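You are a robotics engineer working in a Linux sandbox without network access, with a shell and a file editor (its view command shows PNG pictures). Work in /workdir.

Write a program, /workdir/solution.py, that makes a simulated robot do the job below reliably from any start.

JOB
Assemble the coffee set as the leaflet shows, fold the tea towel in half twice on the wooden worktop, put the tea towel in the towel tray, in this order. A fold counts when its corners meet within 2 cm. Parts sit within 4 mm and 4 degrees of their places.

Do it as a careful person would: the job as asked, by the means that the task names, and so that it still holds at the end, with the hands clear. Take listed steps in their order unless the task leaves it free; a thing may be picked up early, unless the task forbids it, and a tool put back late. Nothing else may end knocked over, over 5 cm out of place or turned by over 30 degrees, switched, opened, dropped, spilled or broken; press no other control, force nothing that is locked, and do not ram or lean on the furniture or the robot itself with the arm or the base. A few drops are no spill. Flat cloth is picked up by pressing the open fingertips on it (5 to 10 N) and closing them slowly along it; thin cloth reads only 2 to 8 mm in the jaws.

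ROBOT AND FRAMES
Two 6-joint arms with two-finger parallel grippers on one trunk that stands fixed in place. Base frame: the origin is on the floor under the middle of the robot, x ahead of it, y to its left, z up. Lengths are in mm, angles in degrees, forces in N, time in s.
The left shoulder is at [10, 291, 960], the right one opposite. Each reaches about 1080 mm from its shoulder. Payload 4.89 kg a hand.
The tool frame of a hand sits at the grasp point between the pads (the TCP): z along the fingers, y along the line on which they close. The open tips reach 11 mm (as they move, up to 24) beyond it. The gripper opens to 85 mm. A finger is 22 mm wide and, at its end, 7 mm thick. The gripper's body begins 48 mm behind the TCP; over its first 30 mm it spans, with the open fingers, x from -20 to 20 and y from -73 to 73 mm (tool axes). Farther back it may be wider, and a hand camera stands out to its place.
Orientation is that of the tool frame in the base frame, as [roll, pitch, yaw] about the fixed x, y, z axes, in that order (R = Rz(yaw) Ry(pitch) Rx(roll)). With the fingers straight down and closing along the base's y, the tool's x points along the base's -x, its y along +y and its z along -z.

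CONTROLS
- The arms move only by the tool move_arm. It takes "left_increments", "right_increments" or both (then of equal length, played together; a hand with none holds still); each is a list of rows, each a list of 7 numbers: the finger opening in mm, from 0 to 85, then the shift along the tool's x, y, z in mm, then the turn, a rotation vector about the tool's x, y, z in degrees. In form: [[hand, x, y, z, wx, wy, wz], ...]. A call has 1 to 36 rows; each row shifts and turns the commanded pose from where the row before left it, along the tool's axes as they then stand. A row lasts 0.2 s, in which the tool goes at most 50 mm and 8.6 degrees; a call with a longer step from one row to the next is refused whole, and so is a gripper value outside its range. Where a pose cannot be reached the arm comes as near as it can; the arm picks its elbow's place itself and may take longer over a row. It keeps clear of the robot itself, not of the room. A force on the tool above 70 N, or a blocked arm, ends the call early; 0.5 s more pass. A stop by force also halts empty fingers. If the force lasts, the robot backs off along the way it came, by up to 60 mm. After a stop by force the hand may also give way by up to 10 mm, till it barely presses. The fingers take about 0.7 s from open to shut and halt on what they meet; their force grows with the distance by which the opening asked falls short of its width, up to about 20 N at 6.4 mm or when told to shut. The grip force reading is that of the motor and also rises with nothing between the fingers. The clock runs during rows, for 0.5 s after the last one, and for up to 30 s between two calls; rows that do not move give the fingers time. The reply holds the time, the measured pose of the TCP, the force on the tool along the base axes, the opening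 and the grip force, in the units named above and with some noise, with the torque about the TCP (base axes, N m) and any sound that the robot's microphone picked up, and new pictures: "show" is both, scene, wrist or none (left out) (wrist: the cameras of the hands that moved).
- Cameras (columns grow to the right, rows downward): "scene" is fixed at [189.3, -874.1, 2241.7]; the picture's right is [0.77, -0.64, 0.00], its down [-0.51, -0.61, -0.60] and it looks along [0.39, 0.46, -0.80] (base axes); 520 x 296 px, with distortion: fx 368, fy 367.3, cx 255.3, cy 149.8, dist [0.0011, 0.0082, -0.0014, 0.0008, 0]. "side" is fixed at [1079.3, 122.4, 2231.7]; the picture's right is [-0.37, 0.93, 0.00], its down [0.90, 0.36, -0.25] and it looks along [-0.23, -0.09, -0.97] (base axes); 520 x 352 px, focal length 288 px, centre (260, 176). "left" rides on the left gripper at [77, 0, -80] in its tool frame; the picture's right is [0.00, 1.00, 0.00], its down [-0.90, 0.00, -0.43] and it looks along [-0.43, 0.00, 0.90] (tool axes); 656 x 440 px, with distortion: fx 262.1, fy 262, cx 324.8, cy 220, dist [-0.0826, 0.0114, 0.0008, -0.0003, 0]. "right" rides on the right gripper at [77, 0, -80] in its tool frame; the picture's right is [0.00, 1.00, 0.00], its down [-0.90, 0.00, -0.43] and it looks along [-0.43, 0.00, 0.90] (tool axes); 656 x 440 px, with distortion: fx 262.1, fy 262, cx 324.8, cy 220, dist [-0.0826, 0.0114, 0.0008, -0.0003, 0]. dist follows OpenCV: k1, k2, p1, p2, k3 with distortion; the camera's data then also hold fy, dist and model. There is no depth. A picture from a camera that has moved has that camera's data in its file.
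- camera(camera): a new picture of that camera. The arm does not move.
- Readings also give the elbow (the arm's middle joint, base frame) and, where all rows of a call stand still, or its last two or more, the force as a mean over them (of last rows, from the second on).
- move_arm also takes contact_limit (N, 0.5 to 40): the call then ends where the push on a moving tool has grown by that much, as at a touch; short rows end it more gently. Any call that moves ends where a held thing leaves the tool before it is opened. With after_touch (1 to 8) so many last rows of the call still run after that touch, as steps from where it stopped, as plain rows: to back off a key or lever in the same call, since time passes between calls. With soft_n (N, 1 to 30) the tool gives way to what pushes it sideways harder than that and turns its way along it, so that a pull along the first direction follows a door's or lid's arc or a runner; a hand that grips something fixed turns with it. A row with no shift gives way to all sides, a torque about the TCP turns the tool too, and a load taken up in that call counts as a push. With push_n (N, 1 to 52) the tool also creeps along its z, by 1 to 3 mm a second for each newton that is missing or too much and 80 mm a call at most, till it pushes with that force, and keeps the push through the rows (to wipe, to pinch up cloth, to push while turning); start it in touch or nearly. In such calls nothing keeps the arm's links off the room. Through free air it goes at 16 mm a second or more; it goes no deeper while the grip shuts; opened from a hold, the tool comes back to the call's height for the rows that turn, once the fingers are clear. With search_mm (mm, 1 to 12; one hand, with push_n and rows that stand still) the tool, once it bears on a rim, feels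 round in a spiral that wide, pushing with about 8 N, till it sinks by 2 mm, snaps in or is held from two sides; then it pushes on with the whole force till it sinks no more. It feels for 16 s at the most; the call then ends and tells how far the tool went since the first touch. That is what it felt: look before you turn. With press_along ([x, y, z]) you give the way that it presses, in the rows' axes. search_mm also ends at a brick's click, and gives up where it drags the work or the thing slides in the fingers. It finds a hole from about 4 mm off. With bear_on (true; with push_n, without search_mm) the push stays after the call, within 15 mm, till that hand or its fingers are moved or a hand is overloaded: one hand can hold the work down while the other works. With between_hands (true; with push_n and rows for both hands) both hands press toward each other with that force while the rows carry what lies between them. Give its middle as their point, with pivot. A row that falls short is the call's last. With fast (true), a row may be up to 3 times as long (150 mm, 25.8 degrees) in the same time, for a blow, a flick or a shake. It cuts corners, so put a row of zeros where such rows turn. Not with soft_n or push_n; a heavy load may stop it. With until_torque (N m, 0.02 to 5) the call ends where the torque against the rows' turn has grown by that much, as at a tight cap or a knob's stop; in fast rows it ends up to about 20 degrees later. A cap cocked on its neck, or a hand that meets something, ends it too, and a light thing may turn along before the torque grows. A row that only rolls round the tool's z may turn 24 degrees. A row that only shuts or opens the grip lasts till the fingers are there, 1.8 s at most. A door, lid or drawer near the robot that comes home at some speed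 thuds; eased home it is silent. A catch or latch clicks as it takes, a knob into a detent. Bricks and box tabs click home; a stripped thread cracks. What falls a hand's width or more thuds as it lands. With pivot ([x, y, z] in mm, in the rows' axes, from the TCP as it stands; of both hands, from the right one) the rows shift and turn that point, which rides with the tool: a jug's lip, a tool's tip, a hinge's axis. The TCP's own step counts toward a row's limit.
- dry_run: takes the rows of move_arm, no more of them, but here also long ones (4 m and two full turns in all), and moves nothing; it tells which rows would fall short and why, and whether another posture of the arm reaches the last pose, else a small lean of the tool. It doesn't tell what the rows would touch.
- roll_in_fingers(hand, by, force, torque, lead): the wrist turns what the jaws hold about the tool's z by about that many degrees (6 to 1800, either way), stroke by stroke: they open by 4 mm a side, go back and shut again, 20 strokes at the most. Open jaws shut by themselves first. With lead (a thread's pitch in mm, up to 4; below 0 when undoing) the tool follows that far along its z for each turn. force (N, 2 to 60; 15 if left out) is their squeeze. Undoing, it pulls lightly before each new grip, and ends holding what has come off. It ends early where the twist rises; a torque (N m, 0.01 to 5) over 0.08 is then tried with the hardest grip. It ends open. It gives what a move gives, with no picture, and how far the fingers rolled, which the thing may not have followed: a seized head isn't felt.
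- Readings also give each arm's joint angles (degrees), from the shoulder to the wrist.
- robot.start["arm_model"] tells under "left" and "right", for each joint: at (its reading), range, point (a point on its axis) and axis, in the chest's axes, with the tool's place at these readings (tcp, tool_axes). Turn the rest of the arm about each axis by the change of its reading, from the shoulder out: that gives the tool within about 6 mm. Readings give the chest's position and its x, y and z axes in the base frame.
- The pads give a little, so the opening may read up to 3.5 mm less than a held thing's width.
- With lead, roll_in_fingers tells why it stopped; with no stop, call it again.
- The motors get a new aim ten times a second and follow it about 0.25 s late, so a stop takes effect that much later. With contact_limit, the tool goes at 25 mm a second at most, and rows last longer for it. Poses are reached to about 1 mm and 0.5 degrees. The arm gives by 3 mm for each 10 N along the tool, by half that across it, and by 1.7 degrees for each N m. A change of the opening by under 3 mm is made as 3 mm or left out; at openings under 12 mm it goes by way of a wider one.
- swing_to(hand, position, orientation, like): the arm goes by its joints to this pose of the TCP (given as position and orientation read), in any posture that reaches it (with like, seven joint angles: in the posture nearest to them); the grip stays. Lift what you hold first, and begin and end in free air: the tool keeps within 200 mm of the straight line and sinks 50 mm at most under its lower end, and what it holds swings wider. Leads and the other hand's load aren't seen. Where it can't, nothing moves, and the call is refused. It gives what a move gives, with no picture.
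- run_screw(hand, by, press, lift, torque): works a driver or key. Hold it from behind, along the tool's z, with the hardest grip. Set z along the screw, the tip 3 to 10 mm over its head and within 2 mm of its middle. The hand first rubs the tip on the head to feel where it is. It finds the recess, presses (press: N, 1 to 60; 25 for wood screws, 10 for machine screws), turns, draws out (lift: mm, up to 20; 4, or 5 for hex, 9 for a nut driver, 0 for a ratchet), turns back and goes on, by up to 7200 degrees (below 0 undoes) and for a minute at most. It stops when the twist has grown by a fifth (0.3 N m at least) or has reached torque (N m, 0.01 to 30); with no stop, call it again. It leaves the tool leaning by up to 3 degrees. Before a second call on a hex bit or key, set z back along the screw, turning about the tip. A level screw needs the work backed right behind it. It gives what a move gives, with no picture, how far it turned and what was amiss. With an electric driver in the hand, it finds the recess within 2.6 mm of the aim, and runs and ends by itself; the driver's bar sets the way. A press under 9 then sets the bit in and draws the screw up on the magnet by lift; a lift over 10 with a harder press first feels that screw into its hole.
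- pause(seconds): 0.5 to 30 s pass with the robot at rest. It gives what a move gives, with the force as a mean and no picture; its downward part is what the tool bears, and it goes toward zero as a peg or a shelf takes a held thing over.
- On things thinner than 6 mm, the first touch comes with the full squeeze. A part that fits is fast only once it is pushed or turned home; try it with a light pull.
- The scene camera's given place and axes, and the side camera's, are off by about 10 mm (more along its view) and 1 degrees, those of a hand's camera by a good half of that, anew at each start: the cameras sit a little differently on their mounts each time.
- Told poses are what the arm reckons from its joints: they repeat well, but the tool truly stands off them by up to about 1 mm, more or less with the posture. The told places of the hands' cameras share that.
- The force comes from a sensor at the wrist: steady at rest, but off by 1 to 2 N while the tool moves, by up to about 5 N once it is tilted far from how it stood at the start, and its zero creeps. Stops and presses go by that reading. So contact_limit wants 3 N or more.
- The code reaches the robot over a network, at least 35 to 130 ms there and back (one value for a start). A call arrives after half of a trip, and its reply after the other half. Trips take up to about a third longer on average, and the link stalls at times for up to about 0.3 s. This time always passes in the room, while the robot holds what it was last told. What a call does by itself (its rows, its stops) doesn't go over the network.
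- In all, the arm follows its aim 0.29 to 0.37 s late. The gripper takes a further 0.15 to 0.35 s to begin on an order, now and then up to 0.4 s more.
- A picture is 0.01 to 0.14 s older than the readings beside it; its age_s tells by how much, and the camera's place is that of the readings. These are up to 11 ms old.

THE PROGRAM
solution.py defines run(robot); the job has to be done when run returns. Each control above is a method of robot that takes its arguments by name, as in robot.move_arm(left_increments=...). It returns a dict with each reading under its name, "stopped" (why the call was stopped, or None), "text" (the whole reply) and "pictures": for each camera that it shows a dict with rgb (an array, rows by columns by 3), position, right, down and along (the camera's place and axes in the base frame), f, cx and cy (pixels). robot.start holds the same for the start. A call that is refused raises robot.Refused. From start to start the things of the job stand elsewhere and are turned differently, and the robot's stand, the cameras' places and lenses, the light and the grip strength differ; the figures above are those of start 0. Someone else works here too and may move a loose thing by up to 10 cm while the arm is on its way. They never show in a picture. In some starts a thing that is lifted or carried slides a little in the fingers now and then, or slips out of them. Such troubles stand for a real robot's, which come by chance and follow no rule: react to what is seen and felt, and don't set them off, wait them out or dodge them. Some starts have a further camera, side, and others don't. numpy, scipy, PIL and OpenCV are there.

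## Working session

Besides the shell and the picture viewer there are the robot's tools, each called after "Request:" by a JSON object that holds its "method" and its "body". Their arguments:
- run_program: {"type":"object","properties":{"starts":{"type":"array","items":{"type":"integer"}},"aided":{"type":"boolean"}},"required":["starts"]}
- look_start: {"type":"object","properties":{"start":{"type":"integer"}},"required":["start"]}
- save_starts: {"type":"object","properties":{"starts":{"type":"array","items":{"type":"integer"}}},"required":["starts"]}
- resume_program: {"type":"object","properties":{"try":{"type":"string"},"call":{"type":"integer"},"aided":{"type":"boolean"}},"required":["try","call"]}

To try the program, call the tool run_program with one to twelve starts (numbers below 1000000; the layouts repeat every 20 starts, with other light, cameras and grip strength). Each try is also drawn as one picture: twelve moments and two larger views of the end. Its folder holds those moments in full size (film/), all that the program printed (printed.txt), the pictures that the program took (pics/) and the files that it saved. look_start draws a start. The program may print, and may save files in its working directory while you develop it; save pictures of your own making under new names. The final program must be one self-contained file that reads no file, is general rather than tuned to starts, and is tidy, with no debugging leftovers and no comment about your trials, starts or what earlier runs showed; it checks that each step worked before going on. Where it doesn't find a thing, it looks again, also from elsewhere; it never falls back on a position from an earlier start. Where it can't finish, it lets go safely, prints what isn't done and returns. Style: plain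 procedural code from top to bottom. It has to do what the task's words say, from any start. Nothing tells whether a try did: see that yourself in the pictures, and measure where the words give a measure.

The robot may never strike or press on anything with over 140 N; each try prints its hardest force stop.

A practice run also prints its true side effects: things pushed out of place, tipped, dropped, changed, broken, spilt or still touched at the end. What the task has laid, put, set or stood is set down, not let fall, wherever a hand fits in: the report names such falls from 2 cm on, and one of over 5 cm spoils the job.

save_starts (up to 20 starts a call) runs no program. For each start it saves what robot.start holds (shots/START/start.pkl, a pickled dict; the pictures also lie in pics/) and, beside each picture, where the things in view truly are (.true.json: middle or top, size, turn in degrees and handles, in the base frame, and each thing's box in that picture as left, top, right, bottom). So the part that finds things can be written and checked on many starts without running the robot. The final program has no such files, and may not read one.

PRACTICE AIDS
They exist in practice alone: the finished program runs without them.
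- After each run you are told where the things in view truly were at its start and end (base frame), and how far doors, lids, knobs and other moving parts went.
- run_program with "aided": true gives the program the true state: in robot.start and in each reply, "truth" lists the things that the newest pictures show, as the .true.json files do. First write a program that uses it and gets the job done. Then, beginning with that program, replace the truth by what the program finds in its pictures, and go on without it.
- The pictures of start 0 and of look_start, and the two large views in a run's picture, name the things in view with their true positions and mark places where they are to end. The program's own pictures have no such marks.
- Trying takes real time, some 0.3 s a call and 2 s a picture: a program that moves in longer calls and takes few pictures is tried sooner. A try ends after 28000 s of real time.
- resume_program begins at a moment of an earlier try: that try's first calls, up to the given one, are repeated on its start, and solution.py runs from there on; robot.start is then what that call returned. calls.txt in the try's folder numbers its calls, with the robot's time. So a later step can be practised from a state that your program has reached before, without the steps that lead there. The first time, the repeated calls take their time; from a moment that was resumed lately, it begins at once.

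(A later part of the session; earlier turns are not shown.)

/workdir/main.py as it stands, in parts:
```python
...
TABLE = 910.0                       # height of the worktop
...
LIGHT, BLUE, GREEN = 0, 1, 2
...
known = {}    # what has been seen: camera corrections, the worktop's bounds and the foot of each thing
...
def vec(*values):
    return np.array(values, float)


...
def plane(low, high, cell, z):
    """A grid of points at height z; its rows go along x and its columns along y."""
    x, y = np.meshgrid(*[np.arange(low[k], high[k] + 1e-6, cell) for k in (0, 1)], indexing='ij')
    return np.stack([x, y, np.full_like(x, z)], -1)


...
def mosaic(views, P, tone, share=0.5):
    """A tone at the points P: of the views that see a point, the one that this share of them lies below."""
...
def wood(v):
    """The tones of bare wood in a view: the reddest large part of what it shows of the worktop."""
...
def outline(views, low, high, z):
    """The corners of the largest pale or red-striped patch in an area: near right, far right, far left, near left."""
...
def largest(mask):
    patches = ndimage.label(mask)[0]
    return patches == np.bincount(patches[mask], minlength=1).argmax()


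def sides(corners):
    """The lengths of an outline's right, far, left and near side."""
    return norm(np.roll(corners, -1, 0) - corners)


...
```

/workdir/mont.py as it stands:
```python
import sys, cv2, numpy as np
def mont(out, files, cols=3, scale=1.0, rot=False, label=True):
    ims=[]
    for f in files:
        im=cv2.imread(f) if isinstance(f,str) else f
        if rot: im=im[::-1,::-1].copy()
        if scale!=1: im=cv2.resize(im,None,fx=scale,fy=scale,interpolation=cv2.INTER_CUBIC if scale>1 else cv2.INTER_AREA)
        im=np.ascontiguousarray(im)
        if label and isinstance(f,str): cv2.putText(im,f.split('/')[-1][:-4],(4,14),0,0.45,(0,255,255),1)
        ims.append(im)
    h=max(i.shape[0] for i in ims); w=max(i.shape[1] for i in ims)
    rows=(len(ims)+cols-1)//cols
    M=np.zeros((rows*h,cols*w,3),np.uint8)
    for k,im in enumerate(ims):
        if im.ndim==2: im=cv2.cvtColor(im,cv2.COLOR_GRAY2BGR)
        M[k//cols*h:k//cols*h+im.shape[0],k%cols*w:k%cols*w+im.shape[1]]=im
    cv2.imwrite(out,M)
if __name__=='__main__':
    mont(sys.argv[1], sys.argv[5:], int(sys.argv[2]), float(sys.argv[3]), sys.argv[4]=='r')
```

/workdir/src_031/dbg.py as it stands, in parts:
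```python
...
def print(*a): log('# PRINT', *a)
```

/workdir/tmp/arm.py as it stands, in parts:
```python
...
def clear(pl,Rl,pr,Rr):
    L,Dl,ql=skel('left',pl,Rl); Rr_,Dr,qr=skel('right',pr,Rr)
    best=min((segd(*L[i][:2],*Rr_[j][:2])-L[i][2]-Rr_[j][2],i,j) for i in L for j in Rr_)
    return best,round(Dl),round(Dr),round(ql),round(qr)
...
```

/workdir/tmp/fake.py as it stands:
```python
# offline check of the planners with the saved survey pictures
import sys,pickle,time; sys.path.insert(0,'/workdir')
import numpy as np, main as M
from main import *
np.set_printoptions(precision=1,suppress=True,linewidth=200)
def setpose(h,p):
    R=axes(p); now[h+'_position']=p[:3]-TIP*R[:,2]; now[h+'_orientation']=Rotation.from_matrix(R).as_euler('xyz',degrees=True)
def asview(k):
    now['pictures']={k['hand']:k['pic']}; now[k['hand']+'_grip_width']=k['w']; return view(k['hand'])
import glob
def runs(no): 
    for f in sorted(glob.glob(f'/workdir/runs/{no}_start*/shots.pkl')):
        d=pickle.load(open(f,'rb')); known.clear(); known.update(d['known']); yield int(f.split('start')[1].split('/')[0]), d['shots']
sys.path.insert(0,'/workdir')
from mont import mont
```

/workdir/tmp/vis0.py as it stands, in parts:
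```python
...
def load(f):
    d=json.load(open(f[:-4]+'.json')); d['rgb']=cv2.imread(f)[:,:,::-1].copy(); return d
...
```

Request:
{"method": "run_program", "body": {"starts": [780,782,786,800,802,806,820,822,826], "aided": true}}

```text
start 780: the program ran to its end; ended at 182 s after 75 calls; force stops 0; side effects: none; picture: runs/040_start780/film.png
truly, at the start (base frame, mm): serving board middle [790.0, -372.0, 916.0], turned -84.0 degrees; tasting glass middle [705.0, -215.0, 945.0], turned 51.0 degrees; filter saucer middle [912.0, -424.0, 919.0], turned -157.0 degrees; filter chamber middle [664.0, -522.0, 936.0], turned 176.0 degrees; filter press middle [765.0, -549.0, 930.0], turned -149.0 degrees; filter lid middle [666.0, -414.0, 923.0], turned 2.0 degrees; milk pot middle [814.0, -162.0, 932.0], turned -63.0 degrees; tea towel middle [883.0, 91.0, 911.0], its own corners [[720.0, -110.0, 911.0], [1021.0, -120.0, 911.0], [1039.0, 283.0, 911.0], [738.0, 292.0, 911.0]], 100% lying open; wooden worktop top [890.0, -9.0, 910.0], turned -90.0 degrees; towel tray top [823.0, 460.0, 914.0], turned -91.0 degrees
truly, at the end (base frame, mm): serving board middle [790.0, -372.0, 916.0], turned -84.0 degrees; tasting glass middle [705.0, -215.0, 945.0], turned 51.0 degrees; filter saucer middle [912.0, -424.0, 919.0], turned -157.0 degrees; filter chamber middle [664.0, -522.0, 936.0], turned 176.0 degrees; filter press middle [765.0, -549.0, 930.0], turned -149.0 degrees; filter lid middle [666.0, -414.0, 923.0], turned 2.0 degrees; milk pot middle [814.0, -162.0, 932.0], turned -63.0 degrees; tea towel middle [793.0, 451.0, 918.0], its own corners [[725.0, 351.0, 915.0], [732.0, 357.0, 926.0], [729.0, 342.0, 932.0], [729.0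, 357.0, 932.0]], 27% lying open; wooden worktop top [890.0, -9.0, 910.0], turned -90.0 degrees; towel tray top [823.0, 460.0, 914.0], turned -91.0 degrees
truly, parts that move: top sink unit drawer slides from 0 (shut) to 475 (open) mm: 0 at the start, 0 to 0 on the way, 0 at the end; second sink unit drawer slides from 0 (shut) to 475 (open) mm: 0 at the start, 0 to 0 on the way, 0 at the end; third sink unit drawer slides from 0 (shut) to 475 (open) mm: 0 at the start, 0 to 0 on the way, 0 at the end; tap lever turns from 0 (shut) to 40 (open) degrees: 0 at the start, 0 to 0 on the way, 0 at the end; tap spout turns from 0 (shut) to 60 (open) degrees: 0 at the start, 0 to 0 on the way, 0 at the end

start 782: the program ran to its end; ended at 176 s after 75 calls; force stops 0; side effects: none; picture: runs/040_start782/film.png
truly, at the start (base frame, mm): serving board middle [737.0, -395.0, 916.0], turned -85.0 degrees; tasting glass middle [905.0, -456.0, 945.0], turned 89.0 degrees; filter saucer middle [837.0, -570.0, 919.0], turned -160.0 degrees; filter chamber middle [891.0, -311.0, 936.0], turned -90.0 degrees; filter press middle [638.0, -535.0, 930.0], turned -180.0 degrees; filter lid middle [624.0, -246.0, 923.0], turned 11.0 degrees; milk pot middle [862.0, -215.0, 932.0], turned -155.0 degrees; tea towel middle [817.0, 44.0, 911.0], its own corners [[659.0, -161.0, 911.0], [961.0, -163.0, 911.0], [968.0, 240.0, 911.0], [667.0, 241.0, 911.0]], 100% lying open; wooden worktop top [890.0, -59.0, 910.0], turned -90.0 degrees; towel tray top [803.0, 401.0, 914.0], turned -89.0 degrees
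truly, at the end (base frame, mm): serving board middle [737.0, -395.0, 916.0], turned -85.0 degrees; tasting glass middle [905.0, -456.0, 945.0], turned 89.0 degrees; filter saucer middle [837.0, -570.0, 919.0], turned -160.0 degrees; filter chamber middle [891.0, -311.0, 936.0], turned -90.0 degrees; filter press middle [638.0, -535.0, 930.0], turned -180.0 degrees; filter lid middle [624.0, -246.0, 923.0], turned 11.0 degrees; milk pot middle [862.0, -215.0, 932.0], turned -155.0 degrees; tea towel middle [786.0, 396.0, 918.0], its own corners [[725.0, 288.0, 915.0], [722.0, 295.0, 926.0], [724.0, 290.0, 927.0], [726.0, 302.0, 930.0]], 27% lying open; wooden worktop top [890.0, -59.0, 910.0], turned -90.0 degrees; towel tray top [803.0, 401.0, 914.0], turned -89.0 degrees; towel tray middle [803.0, 401.0, 925.0], turned -89.0 degrees
truly, parts that move: top sink unit drawer slides from 0 (shut) to 475 (open) mm: 0 at the start, 0 to 0 on the way, 0 at the end; tap spout turns from 0 (shut) to 60 (open) degrees: 0 at the start, 0 to 0 on the way, 0 at the end; second sink unit drawer slides from 0 (shut) to 475 (open) mm: 0 at the start, 0 to 0 on the way, 0 at the end; third sink unit drawer slides from 0 (shut) to 475 (open) mm: 0 at the start, 0 to 0 on the way, 0 at the end

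start 786: the program ran to its end; ended at 179 s after 78 calls; force stops 0; side effects: none; picture: runs/040_start786/film.png
truly, at the start (base frame, mm): serving board middle [795.0, -364.0, 916.0], turned -99.0 degrees; tasting glass middle [906.0, -289.0, 945.0], turned -164.0 degrees; filter saucer middle [816.0, -512.0, 919.0], turned 9.0 degrees; filter chamber middle [808.0, -159.0, 936.0], turned 131.0 degrees; filter press middle [692.0, -501.0, 931.0], turned 27.0 degrees; filter lid middle [898.0, -374.0, 923.0], turned -174.0 degrees; milk pot middle [658.0, -427.0, 932.0], turned -5.0 degrees; tea towel middle [870.0, 101.0, 911.0], its own corners [[712.0, -104.0, 911.0], [1013.0, -107.0, 911.0], [1022.0, 296.0, 911.0], [721.0, 298.0, 911.0]], 100% lying open; wooden worktop top [890.0, -9.0, 910.0], turned -90.0 degrees; towel tray top [762.0, 459.0, 914.0], turned -91.0 degrees; towel tray middle [762.0, 459.0, 925.0], turned -91.0 degrees
truly, at the end (base frame, mm): serving board middle [795.0, -364.0, 916.0], turned -99.0 degrees; tasting glass middle [906.0, -289.0, 945.0], turned -164.0 degrees; filter saucer middle [816.0, -512.0, 919.0], turned 9.0 degrees; filter chamber middle [808.0, -159.0, 936.0], turned 131.0 degrees; filter press middle [692.0, -501.0, 931.0], turned 27.0 degrees; filter lid middle [898.0, -374.0, 923.0], turned -174.0 degrees; milk pot middle [658.0, -427.0, 932.0], turned -5.0 degrees; tea towel middle [740.0, 453.0, 918.0], its own corners [[664.0, 355.0, 915.0], [661.0, 361.0, 925.0], [666.0, 354.0, 921.0], [668.0, 365.0, 928.0]], 26% lying open; wooden worktop top [890.0, -9.0, 910.0], turned -90.0 degrees; towel tray top [762.0, 459.0, 914.0], turned -91.0 degrees; towel tray middle [762.0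, 459.0, 925.0], turned -91.0 degrees
truly, parts that move: top sink unit drawer slides from 0 (shut) to 475 (open) mm: 0 at the start, 0 to 0 on the way, 0 at the end; second sink unit drawer slides from 0 (shut) to 475 (open) mm: 0 at the start, 0 to 0 on the way, 0 at the end; third sink unit drawer slides from 0 (shut) to 475 (open) mm: 0 at the start, 0 to 0 on the way, 0 at the end

start 800: the program ran to its end; ended at 188 s after 74 calls; force stops 0; side effects: none; picture: runs/040_start800/film.png
truly, at the start (base frame, mm): serving board middle [790.0, -372.0, 916.0], turned -84.0 degrees; tasting glass middle [705.0, -215.0, 945.0], turned 51.0 degrees; filter saucer middle [912.0, -424.0, 919.0], turned -157.0 degrees; filter chamber middle [664.0, -522.0, 936.0], turned 176.0 degrees; filter press middle [765.0, -549.0, 930.0], turned -149.0 degrees; filter lid middle [666.0, -414.0, 923.0], turned 2.0 degrees; milk pot middle [814.0, -162.0, 932.0], turned -63.0 degrees; tea towel middle [883.0, 91.0, 911.0], its own corners [[720.0, -110.0, 911.0], [1021.0, -120.0, 911.0], [1039.0, 283.0, 911.0], [738.0, 292.0, 911.0]], 100% lying open; wooden worktop top [890.0, -9.0, 910.0], turned -90.0 degrees; towel tray top [823.0, 460.0, 914.0], turned -91.0 degrees
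truly, at the end (base frame, mm): serving board middle [790.0, -372.0, 916.0], turned -84.0 degrees; tasting glass middle [705.0, -215.0, 945.0], turned 51.0 degrees; filter saucer middle [912.0, -424.0, 919.0], turned -157.0 degrees; filter chamber middle [664.0, -522.0, 936.0], turned 176.0 degrees; filter press middle [765.0, -549.0, 930.0], turned -149.0 degrees; filter lid middle [666.0, -414.0, 923.0], turned 2.0 degrees; milk pot middle [814.0, -162.0, 932.0], turned -63.0 degrees; tea towel middle [802.0, 460.0, 918.0], its own corners [[731.0, 361.0, 915.0], [734.0, 365.0, 926.0], [726.0, 364.0, 925.0], [732.0, 368.0, 930.0]], 27% lying open; wooden worktop top [890.0, -9.0, 910.0], turned -90.0 degrees; towel tray top [823.0, 460.0, 914.0], turned -91.0 degrees
truly, parts that move: top sink unit drawer slides from 0 (shut) to 475 (open) mm: 0 at the start, 0 to 0 on the way, 0 at the end; second sink unit drawer slides from 0 (shut) to 475 (open) mm: 0 at the start, 0 to 0 on the way, 0 at the end; third sink unit drawer slides from 0 (shut) to 475 (open) mm: 0 at the start, 0 to 0 on the way, 0 at the end; tap lever turns from 0 (shut) to 40 (open) degrees: 0 at the start, 0 to 0 on the way, 0 at the end; tap spout turns from 0 (shut) to 60 (open) degrees: 0 at the start, 0 to 0 on the way, 0 at the end

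start 802: the program ran to its end; ended at 179 s after 74 calls; force stops 0; side effects: none; picture: runs/040_start802/film.png
truly, at the start (base frame, mm): serving board middle [737.0, -395.0, 916.0], turned -85.0 degrees; tasting glass middle [905.0, -456.0, 945.0], turned 89.0 degrees; filter saucer middle [837.0, -570.0, 919.0], turned -160.0 degrees; filter chamber middle [891.0, -311.0, 936.0], turned -90.0 degrees; filter press middle [638.0, -535.0, 930.0], turned -180.0 degrees; filter lid middle [624.0, -246.0, 923.0], turned 11.0 degrees; milk pot middle [862.0, -215.0, 932.0], turned -155.0 degrees; tea towel middle [817.0, 44.0, 911.0], its own corners [[659.0, -161.0, 911.0], [961.0, -163.0, 911.0], [968.0, 240.0, 911.0], [667.0, 241.0, 911.0]], 100% lying open; wooden worktop top [890.0, -59.0, 910.0], turned -90.0 degrees; towel tray top [803.0, 401.0, 914.0], turned -89.0 degrees
truly, at the end (base frame, mm): serving board middle [737.0, -395.0, 916.0], turned -85.0 degrees; tasting glass middle [905.0, -456.0, 945.0], turned 89.0 degrees; filter saucer middle [837.0, -570.0, 919.0], turned -160.0 degrees; filter chamber middle [891.0, -311.0, 936.0], turned -90.0 degrees; filter press middle [638.0, -535.0, 930.0], turned -180.0 degrees; filter lid middle [624.0, -246.0, 923.0], turned 11.0 degrees; milk pot middle [862.0, -215.0, 932.0], turned -155.0 degrees; tea towel middle [784.0, 399.0, 918.0], its own corners [[717.0, 295.0, 915.0], [721.0, 300.0, 926.0], [722.0, 291.0, 927.0], [722.0, 305.0, 931.0]], 26% lying open; wooden worktop top [890.0, -59.0, 910.0], turned -90.0 degrees; towel tray top [803.0, 401.0, 914.0], turned -89.0 degrees; towel tray middle [803.0, 401.0, 925.0], turned -89.0 degrees
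truly, parts that move: top sink unit drawer slides from 0 (shut) to 475 (open) mm: 0 at the start, 0 to 0 on the way, 0 at the end; second sink unit drawer slides from 0 (shut) to 475 (open) mm: 0 at the start, 0 to 0 on the way, 0 at the end; third sink unit drawer slides from 0 (shut) to 475 (open) mm: 0 at the start, 0 to 0 on the way, 0 at the end

start 806: the program ran to its end; ended at 184 s after 74 calls; force stops 0; side effects: none; picture: runs/040_start806/film.png
truly, at the start (base frame, mm): serving board middle [795.0, -364.0, 916.0], turned -99.0 degrees; tasting glass middle [906.0, -289.0, 945.0], turned -164.0 degrees; filter saucer middle [816.0, -512.0, 919.0], turned 9.0 degrees; filter chamber middle [808.0, -159.0, 936.0], turned 131.0 degrees; filter press middle [692.0, -501.0, 931.0], turned 27.0 degrees; filter lid middle [898.0, -374.0, 923.0], turned -174.0 degrees; milk pot middle [658.0, -427.0, 932.0], turned -5.0 degrees; tea towel middle [870.0, 101.0, 911.0], its own corners [[712.0, -104.0, 911.0], [1013.0, -107.0, 911.0], [1022.0, 296.0, 911.0], [721.0, 298.0, 911.0]], 100% lying open; wooden worktop top [890.0, -9.0, 910.0], turned -90.0 degrees; towel tray top [762.0, 459.0, 914.0], turned -91.0 degrees
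truly, at the end (base frame, mm): serving board middle [795.0, -364.0, 916.0], turned -99.0 degrees; tasting glass middle [906.0, -289.0, 945.0], turned -164.0 degrees; filter saucer middle [816.0, -512.0, 919.0], turned 9.0 degrees; filter chamber middle [808.0, -159.0, 936.0], turned 131.0 degrees; filter press middle [692.0, -501.0, 931.0], turned 27.0 degrees; filter lid middle [898.0, -374.0, 923.0], turned -174.0 degrees; milk pot middle [658.0, -427.0, 932.0], turned -5.0 degrees; tea towel middle [746.0, 457.0, 918.0], its own corners [[676.0, 354.0, 915.0], [678.0, 357.0, 926.0], [682.0, 352.0, 921.0], [687.0, 364.0, 927.0]], 26% lying open; wooden worktop top [890.0, -9.0, 910.0], turned -90.0 degrees; towel tray top [762.0, 459.0, 914.0], turned -91.0 degrees; towel tray middle [762.0, 459.0, 925.0], turned -91.0 degrees
truly, parts that move: second sink unit drawer slides from 0 (shut) to 475 (open) mm: 0 at the start, 0 to 0 on the way, 0 at the end; top sink unit drawer slides from 0 (shut) to 475 (open) mm: 0 at the start, 0 to 0 on the way, 0 at the end; third sink unit drawer slides from 0 (shut) to 475 (open) mm: 0 at the start, 0 to 0 on the way, 0 at the end

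start 820: the program ran to its end; ended at 183 s after 76 calls; force stops 0; side effects: none; picture: runs/040_start820/film.png
truly, at the start (base frame, mm): serving board middle [790.0, -372.0, 916.0], turned -84.0 degrees; tasting glass middle [705.0, -215.0, 945.0], turned 51.0 degrees; filter saucer middle [912.0, -424.0, 919.0], turned -157.0 degrees; filter chamber middle [664.0, -522.0, 936.0], turned 176.0 degrees; filter press middle [765.0, -549.0, 930.0], turned -149.0 degrees; filter lid middle [666.0, -414.0, 923.0], turned 2.0 degrees; milk pot middle [814.0, -162.0, 932.0], turned -63.0 degrees; tea towel middle [883.0, 91.0, 911.0], its own corners [[720.0, -110.0, 911.0], [1021.0, -120.0, 911.0], [1039.0, 283.0, 911.0], [738.0, 292.0, 911.0]], 100% lying open; wooden worktop top [890.0, -9.0, 910.0], turned -90.0 degrees; towel tray top [823.0, 460.0, 914.0], turned -91.0 degrees
truly, at the end (base frame, mm): serving board middle [790.0, -372.0, 916.0], turned -84.0 degrees; tasting glass middle [705.0, -215.0, 945.0], turned 51.0 degrees; filter saucer middle [912.0, -424.0, 919.0], turned -157.0 degrees; filter chamber middle [664.0, -522.0, 936.0], turned 176.0 degrees; filter press middle [765.0, -549.0, 930.0], turned -149.0 degrees; filter lid middle [666.0, -414.0, 923.0], turned 2.0 degrees; milk pot middle [814.0, -162.0, 932.0], turned -63.0 degrees; tea towel middle [807.0, 458.0, 918.0], its own corners [[744.0, 353.0, 915.0], [748.0, 359.0, 927.0], [741.0, 355.0, 927.0], [736.0, 366.0, 934.0]], 27% lying open; wooden worktop top [890.0, -9.0, 910.0], turned -90.0 degrees; towel tray top [823.0, 460.0, 914.0], turned -91.0 degrees
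truly, parts that move: top sink unit drawer slides from 0 (shut) to 475 (open) mm: 0 at the start, 0 to 0 on the way, 0 at the end; second sink unit drawer slides from 0 (shut) to 475 (open) mm: 0 at the start, 0 to 0 on the way, 0 at the end; third sink unit drawer slides from 0 (shut) to 475 (open) mm: 0 at the start, 0 to 0 on the way, 0 at the end; tap lever turns from 0 (shut) to 40 (open) degrees: 0 at the start, 0 to 0 on the way, 0 at the end; tap spout turns from 0 (shut) to 60 (open) degrees: 0 at the start, 0 to 0 on the way, 0 at the end

start 822: the program ran to its end; ended at 174 s after 74 calls; force stops 0; side effects: none; picture: runs/040_start822/film.png
truly, at the start (base frame, mm): serving board middle [737.0, -395.0, 916.0], turned -85.0 degrees; tasting glass middle [905.0, -456.0, 945.0], turned 89.0 degrees; filter saucer middle [837.0, -570.0, 919.0], turned -160.0 degrees; filter chamber middle [891.0, -311.0, 936.0], turned -90.0 degrees; filter press middle [638.0, -535.0, 930.0], turned -180.0 degrees; filter lid middle [624.0, -246.0, 923.0], turned 11.0 degrees; milk pot middle [862.0, -215.0, 932.0], turned -155.0 degrees; tea towel middle [817.0, 44.0, 911.0], its own corners [[659.0, -161.0, 911.0], [961.0, -163.0, 911.0], [968.0, 240.0, 911.0], [667.0, 241.0, 911.0]], 100% lying open; wooden worktop top [890.0, -59.0, 910.0], turned -90.0 degrees; towel tray top [803.0, 401.0, 914.0], turned -89.0 degrees; towel tray middle [803.0, 401.0, 925.0], turned -89.0 degrees
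truly, at the end (base frame, mm): serving board middle [737.0, -395.0, 916.0], turned -85.0 degrees; tasting glass middle [905.0, -456.0, 945.0], turned 89.0 degrees; filter saucer middle [837.0, -570.0, 919.0], turned -160.0 degrees; filter chamber middle [891.0, -311.0, 936.0], turned -90.0 degrees; filter press middle [638.0, -535.0, 930.0], turned -180.0 degrees; filter lid middle [624.0, -246.0, 923.0], turned 11.0 degrees; milk pot middle [862.0, -215.0, 932.0], turned -155.0 degrees; tea towel middle [782.0, 391.0, 918.0], its own corners [[714.0, 286.0, 915.0], [719.0, 288.0, 927.0], [717.0, 287.0, 929.0], [714.0, 304.0, 931.0]], 27% lying open; wooden worktop top [890.0, -59.0, 910.0], turned -90.0 degrees; towel tray top [803.0, 401.0, 914.0], turned -89.0 degrees; towel tray middle [803.0, 401.0, 925.0], turned -89.0 degrees
truly, parts that move: top sink unit drawer slides from 0 (shut) to 475 (open) mm: 0 at the start, 0 to 0 on the way, 0 at the end; tap spout turns from 0 (shut) to 60 (open) degrees: 0 at the start, 0 to 0 on the way, 0 at the end; second sink unit drawer slides from 0 (shut) to 475 (open) mm: 0 at the start, 0 to 0 on the way, 0 at the end; third sink unit drawer slides from 0 (shut) to 475 (open) mm: 0 at the start, 0 to 0 on the way, 0 at the end

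start 826: the program ran to its end; ended at 177 s after 74 calls; force stops 0; side effects: none; picture: runs/040_start826/film.png
truly, at the start (base frame, mm): serving board middle [795.0, -364.0, 916.0], turned -99.0 degrees; tasting glass middle [906.0, -289.0, 945.0], turned -164.0 degrees; filter saucer middle [816.0, -512.0, 919.0], turned 9.0 degrees; filter chamber middle [808.0, -159.0, 936.0], turned 131.0 degrees; filter press middle [692.0, -501.0, 931.0], turned 27.0 degrees; filter lid middle [898.0, -374.0, 923.0], turned -174.0 degrees; milk pot middle [658.0, -427.0, 932.0], turned -5.0 degrees; tea towel middle [870.0, 101.0, 911.0], its own corners [[712.0, -104.0, 911.0], [1013.0, -107.0, 911.0], [1022.0, 296.0, 911.0], [721.0, 298.0, 911.0]], 100% lying open; wooden worktop top [890.0, -9.0, 910.0], turned -90.0 degrees; towel tray top [762.0, 459.0, 914.0], turned -91.0 degrees
truly, at the end (base frame, mm): serving board middle [795.0, -364.0, 916.0], turned -99.0 degrees; tasting glass middle [906.0, -289.0, 945.0], turned -164.0 degrees; filter saucer middle [816.0, -512.0, 919.0], turned 9.0 degrees; filter chamber middle [808.0, -159.0, 936.0], turned 131.0 degrees; filter press middle [692.0, -501.0, 931.0], turned 27.0 degrees; filter lid middle [898.0, -374.0, 923.0], turned -174.0 degrees; milk pot middle [658.0, -427.0, 932.0], turned -5.0 degrees; tea towel middle [740.0, 457.0, 918.0], its own corners [[668.0, 356.0, 915.0], [674.0, 360.0, 928.0], [668.0, 359.0, 930.0], [666.0, 374.0, 934.0]], 26% lying open; wooden worktop top [890.0, -9.0, 910.0], turned -90.0 degrees; towel tray top [762.0, 459.0, 914.0], turned -91.0 degrees; towel tray middle [762.0, 459.0, 925.0], turned -91.0 degrees
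truly, parts that move: top sink unit drawer slides from 0 (shut) to 475 (open) mm: 0 at the start, 0 to 0 on the way, 0 at the end; second sink unit drawer slides from 0 (shut) to 475 (open) mm: 0 at the start, 0 to 0 on the way, 0 at the end; third sink unit drawer slides from 0 (shut) to 475 (open) mm: 0 at the start, 0 to 0 on the way, 0 at the end
```

```bash
cd /workdir; python3 tmp/tab.py 040; for d in runs/040_*; do echo ${d:14} $(grep see_towel $d/log.txt | tail -1 | sed 's/.*TRUE//; s/c1.*//') $(grep "# drag" $d/log.txt | sed 's/.*drag//'); done; cd tmp; cat > t22.py <<'E'
from fake import *
import sys
ims=[]
want=[int(a) for a in sys.argv[2].split(',')]
for no,shots in runs(sys.argv[1]):
    if no not in want: continue
    for tag in sys.argv[3].split(','):
        k=[k for k in shots if k['tag']=='arc '+tag][0]
        im=cv2.resize(k['pic']['rgb'][...,::-1].copy(),None,fx=0.7,fy=0.7,interpolation=cv2.INTER_AREA); cv2.putText(im,f'{no} {tag}',(4,14),0,0.5,(0,255,255),1); ims.append(im)
mont('m.png',ims,len(sys.argv[3].split(',')))
E
python3 t22.py 040 780,800,820 pinch,24,28,34
```

```text
040 780 E574 sk+4/+3 f1 c0x-13 c3x-15 c23x-5 w 7.9 2.5 dc0(+3,+4) | ( -4, +2) ( -5,-18) ( -4,-12) M20 | ( +7, +6) ( +4, -9) ( +4, +6) M15
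040 782 E574 sk+0/+2 f1 c0x-12 c3x-13 c23x-3 w 8.0 2.4 dc0(+1,-1) | ( -5, +5) ( -4, -4) ( -1, +2) M 9 | ( -3, +7) ( -1, +2) ( +1,+14) M14
040 786 E574 sk+1/+2 f1 c0x-12 c3x-12 c23x-2 w 8.0 6.4 dc0(+0,+0) | ( -4, +3) ( -2, -9) ( +1, -2) M12 | ( -3, +6) ( +2, -1) ( +4,+10) M11
040 800 E574 sk+1/+1 f1 c0x-13 c3x-13 c23x-5 w 4.0 2.4 dc0(+3,-7) | ( +0, +2) ( -7, +5) ( +1, +2) M 9 | ( +3, +4) ( -5, +3) ( +1, +7) M 8
040 802 E574 sk+1/+2 f1 c0x-13 c3x-14 c23x-7 w 7.9 2.4 dc0(+1,+6) | ( -5, +3) ( -5,-13) ( -6, -4) M16 | ( +4, +5) ( +5, -4) ( +5,+10) M14
040 806 E575 sk+0/+1 f1 c0x-13 c3x-15 c23x-2 w 7.2 2.4 dc0(+2,-4) | ( -3, +5) ( -6, -6) ( -1, -2) M11 | ( +2, +3) ( +6, -2) (+11,+10) M15
040 820 E575 sk+1/+3 f1 c0x-12 c3x-14 c23x-1 w 2.3 2.3 dc0(+0,-1) | ( -1, +3) ( -8, +1) ( -6, +5) M 8 | ( +4, +6) ( -3, +2) ( -8,+13) M15
040 822 E574 sk+1/+0 f1 c0x-14 c3x-11 c23x-6 w 2.4 2.4 dc0(+3,-3) | ( -2, +1) ( -5, -1) ( +1, +3) M 7 | ( +5, +2) ( +3, +1) ( +0,+18) M18
040 826 E574 sk+3/+4 f1 c0x-11 c3x-14 c23x-7 w 2.3 2.3 dc0(+0,-5) | ( -3, +4) ( -8, +2) ( -3, +3) M 8 | ( +6, +4) ( +0, +3) ( -2,+18) M18
[-3.   3.1 -5.6 -4.8 -2.  -0.6  2.8  4.8  1.2 -0.6  1.8 11.8]
[1.6 1.3 1.8 7.1 2.7 4.9 3.4 1.5 3.5 3.7 4.9 4.1]
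780 c0(-13,-113,-7) 0 hem(-13,-113) press(-13,-113) pinch(-13,-112) 8(-13,-112) 14(-14,-109) 19(-16,-108) 24(-15,-108) 28(-16,-108) 34(-14,-110)
782 c0(-12,-163,-4) 0 hem(-12,-163) press(-12,-163) pinch(-11,-161) 8(-11,-162) 14(-12,-160) 19(-12,-160) 24(-13,-160) 28(-12,-160) 34(-13,-165)
786 c0(-12,-110,-3) 0 hem(-12,-110) press(-12,-110) pinch(-11,-109) 8(-11,-109) 14(-12,-108) 19(-12,-107) 24(-13,-107) 28(-13,-107) 34(-14,-110)
800 c0(-13,-113,-7) 1 hem(-13,-113) press(-13,-113) pinch(-11,-110) 8(-11,-110) 14(-11,-110) 19(-11,-112) 24(-11,-112) 28(-11,-112) 34(-11,-121)
802 c0(-13,-162,-8) 1 hem(-13,-162) press(-13,-162) pinch(-12,-159) 8(-13,-161) 14(-15,-158) 19(-16,-156) 24(-16,-156) 28(-16,-156) 34(-15,-156)
806 c0(-13,-112,-5) 1 hem(-13,-112) press(-13,-112) pinch(-12,-111) 8(-12,-111) 14(-13,-110) 19(-12,-110) 24(-12,-110) 28(-12,-110) 34(-12,-116)
820 c0(-12,-112,-3) 2 hem(-12,-112) press(-12,-112) pinch(-9,-107) 8(-9,-108) 14(-9,-108) 19(-8,-109) 24(-8,-109) 28(-8,-109) 34(-8,-114)
822 c0(-14,-162,-10) 2 hem(-14,-162) press(-14,-162) pinch(-12,-157) 8(-12,-158) 14(-12,-158) 19(-11,-159) 24(-11,-159) 28(-11,-159) 34(-12,-166)
826 c0(-11,-112,-4) 2 hem(-11,-112) press(-11,-112) pinch(-11,-111) 8(-11,-111) 14(-11,-112) 19(-10,-113) 24(-10,-113) 28(-10,-113) 34(-13,-117)
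```

View /workdir/tmp/m.png

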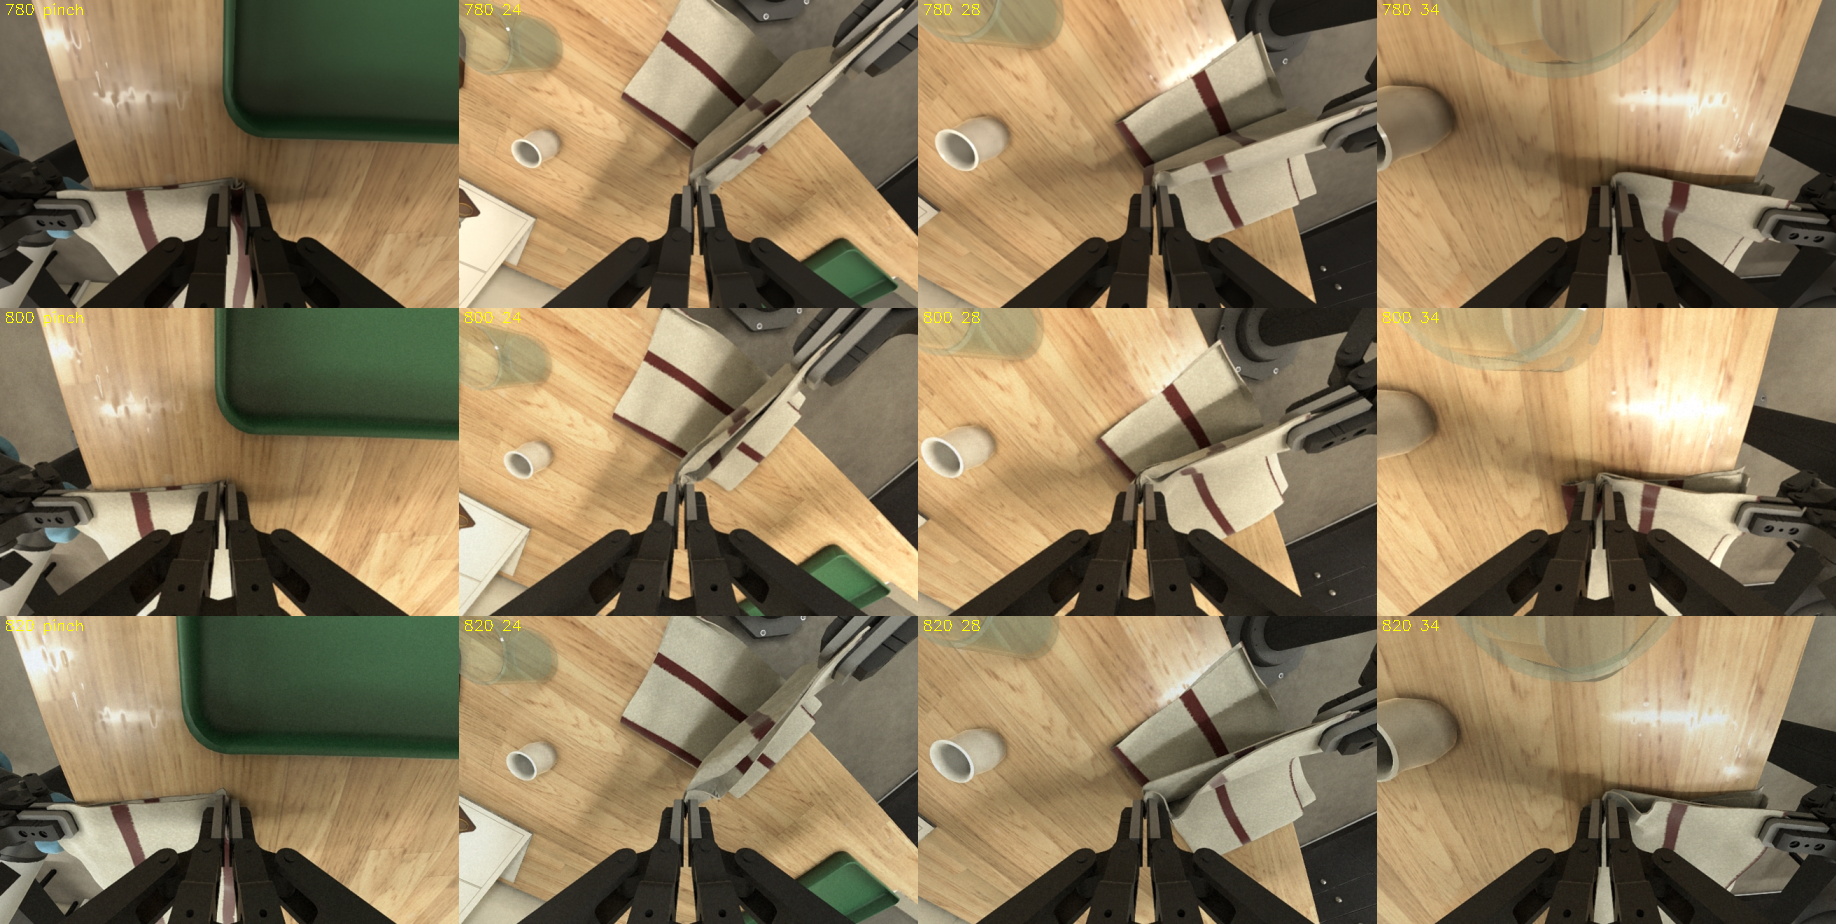

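```bash
cd /workdir/tmp; cat > t23.py <<'E'
from fake import *
import sys
for no,shots in runs(sys.argv[1]):
    S=[k for k in shots if k['tag'].startswith('see_towel')][-2:]
    V=[asview(k) for k in S]
    c=outline(V,(known['edge']-45,-400),(known['leaflet']-10,400),TABLE+7)
    out=[]
    for tag in ('24','28'):
        k=[k for k in shots if k['tag']=='arc '+tag][0]; v=asview(k)
        e=outline([v],(known['edge']-45,c[0,1]-45),(c[1,0]+45,c[0,1]+55),TABLE+7)
        out.append((e[:2]-c[:2])[:,:2].round().astype(int).tolist())
    print(no,c[:2,:2].round().tolist(),out)
E
python3 t23.py 040; python3 t14.py 040 780,800,820,822,826,802 3,5 4
```

```text
780 [[563.0, -106.0], [704.0, -106.0]] [[[4, 3], [-4, 0]], [[17, -33], [-4, 4]]]
782 [[559.0, -154.0], [702.0, -154.0]] [[[19, 2], [-1, 2]], [[14, -25], [-1, 4]]]
786 [[563.0, -104.0], [704.0, -103.0]] [[[11, 2], [0, 1]], [[14, -28], [0, 4]]]
800 [[563.0, -106.0], [704.0, -106.0]] [[[2, 0], [1, 7]], [[13, -30], [0, 9]]]
802 [[560.0, -154.0], [701.0, -154.0]] [[[2, 0], [-3, -2]], [[20, -31], [-3, 0]]]
806 [[563.0, -106.0], [704.0, -104.0]] [[[0, -2], [0, 0]], [[22, -41], [0, 4]]]
820 [[565.0, -104.0], [706.0, -104.0]] [[[8, 1], [4, 8]], [[15, -31], [3, 12]]]
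822 [[561.0, -156.0], [701.0, -158.0]] [[[14, 4], [3, 10]], [[16, -32], [-11, -14]]]
826 [[562.0, -105.0], [704.0, -103.0]] [[[11, -1], [1, 3]], [[12, -27], [1, 5]]]
```

View /workdir/tmp/m.png

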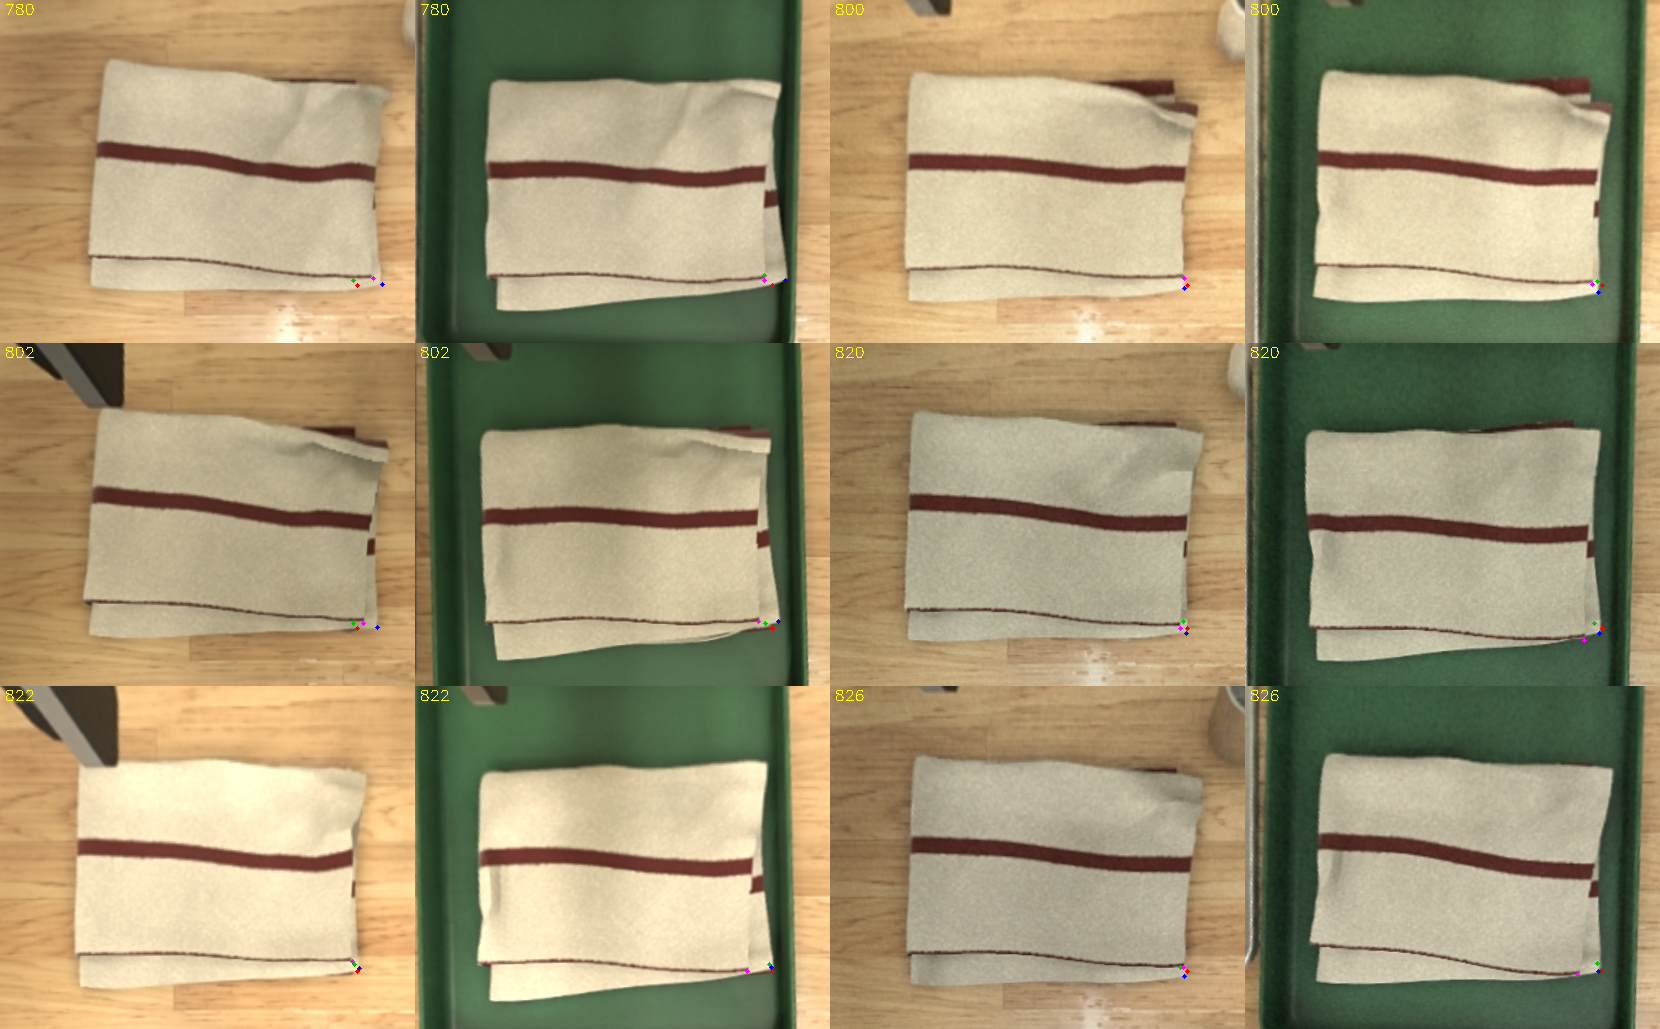

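```bash
cd /workdir/tmp; cat > t24.py <<'E'
# benchmark of the outline on saved pictures, also with more exposure
from fake import *
import sys, fake
from multiprocessing import Pool
def outline2(views, low, high, z, k):
    for v in views:
        if len(v['tones'])==3: v['tones'].append(None)
        v['tones'][3]=v['tones'][BLUE]-k*np.clip((v['rgb'][...,0].astype(np.float32)-244)/8,0,1); v.pop('wood',None)
    P = plane(low, high, 1, z)
    light, blue, green = (np.nan_to_num(mosaic(views, P, tone, 0)) for tone in (LIGHT, 3, GREEN))
    pale = (blue > 0.19) & (green < 0.12) & ((light > -0.15) | (P[..., 0] > known['edge'] + 4))
    mask = ndimage.binary_closing(np.pad(pale | (green < -0.09), 9, 'edge'), np.ones((9, 1)))
    points = P[largest(ndimage.binary_opening(mask, np.ones((5, 5)))[9:-9, 9:-9])]
    corners = []
    for way in ((-1, -1, 0), (1, -1, 0), (1, 1, 0), (-1, 1, 0)):
        tip = points[(points @ way).argmax()]
        dx, dy, _ = ((tip - points) * way).T
        depths = [((across < 19.5) & (np.abs(along - 17.5) < 10)).sum() / 20 for across, along in ((dx, dy), (dy, dx))]
        corners.append(tip + way * (vec(*depths, 0) - 19.5))
    return np.array(corners)
KS=(0,0.08,0.14,0.2)
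def one(f):
    d=pickle.load(open(f,'rb')); known.clear(); known.update(d['known'])
    S=[k for k in d['shots'] if k['tag'].startswith('see_towel')]
    if len(S)<4 or 'tea towel' not in S[2]['truth']: return None
    c=np.array(S[2]['truth']['tea towel']['own_corners'],float); y=c[:,1].mean()
    if abs(c[1,0]-known['edge']-271)>15: return None
    res=[]; red=[]
    for g in (0,1):
        V=[]
        for j,k in enumerate(S[2:4]):
            k=dict(k); k['pic']=dict(k['pic']); v=asview(k); w=wood(v); r=np.exp(w[0]-w[1]*0.48-w[2]/3)-6
            if g: k['pic']['rgb']=np.uint8(np.clip(k['pic']['rgb']*(255/r if j else 1),0,255)); v=asview(k)
            else: red.append(r)
            V.append(v)
        for kk in KS:
            try: e=outline2(V,(known['edge']-45,y-330),(known['leaflet']-10,y+330),TABLE+2,kk); res.append(np.abs(e[1:3,:2]-c[1:3,:2]).max()+100*(np.abs(sides(e)[1::2]-403).max()>22))
            except Exception as x: res.append(999)
    return f.split('/')[3],red,res
if __name__=='__main__':
    F=sorted(f for r in ('030','031','035','036','037','038','039','040') for f in glob.glob(f'/workdir/runs/{r}_start*/shots.pkl'))
    with Pool(6) as p: R=[r for r in p.map(one,F) if r]
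    red=np.array([r[1] for r in R]); E=np.array([r[2] for r in R])
    print(len(R),'wood red percentiles',np.percentile(red,(0,10,50,90,97,100)))
    print('median',np.median(E,0)); print('>5',(E>5).sum(0)); print('>100',(E>100).sum(0))
    for r in R:
        if max(r[2][:4])>5: print(r[0],np.array(r[1]),np.array(r[2]))
E
python3 t24.py
```

```text
93 wood red percentiles [117.1 141.2 166.7 202.4 210.3 248.2]
median [  1.9   1.8   1.9   1.9 183.5 171.6   2.2   2.3]
>5 [ 1  0  0  3 72 60 20  7]
>100 [ 1  0  0  0 72 60 20  4]
030_start346 [232.  170.6] [  3.5   3.5   3.4   7.6 191.5 177.6   3.4   7.8]
030_start360 [234.8 174.4] [  1.8   1.8   1.8  11.2 193.  167.8   1.8  13.4]
037_start662 [235.4 191.5] [  2.1   2.1   2.9  15.4 185.1 178.6   3.   16.5]
039_start779 [170.9 248.2] [167.5   1.5   1.5   1.5 182.1 173.1 173.1 173.1]
```

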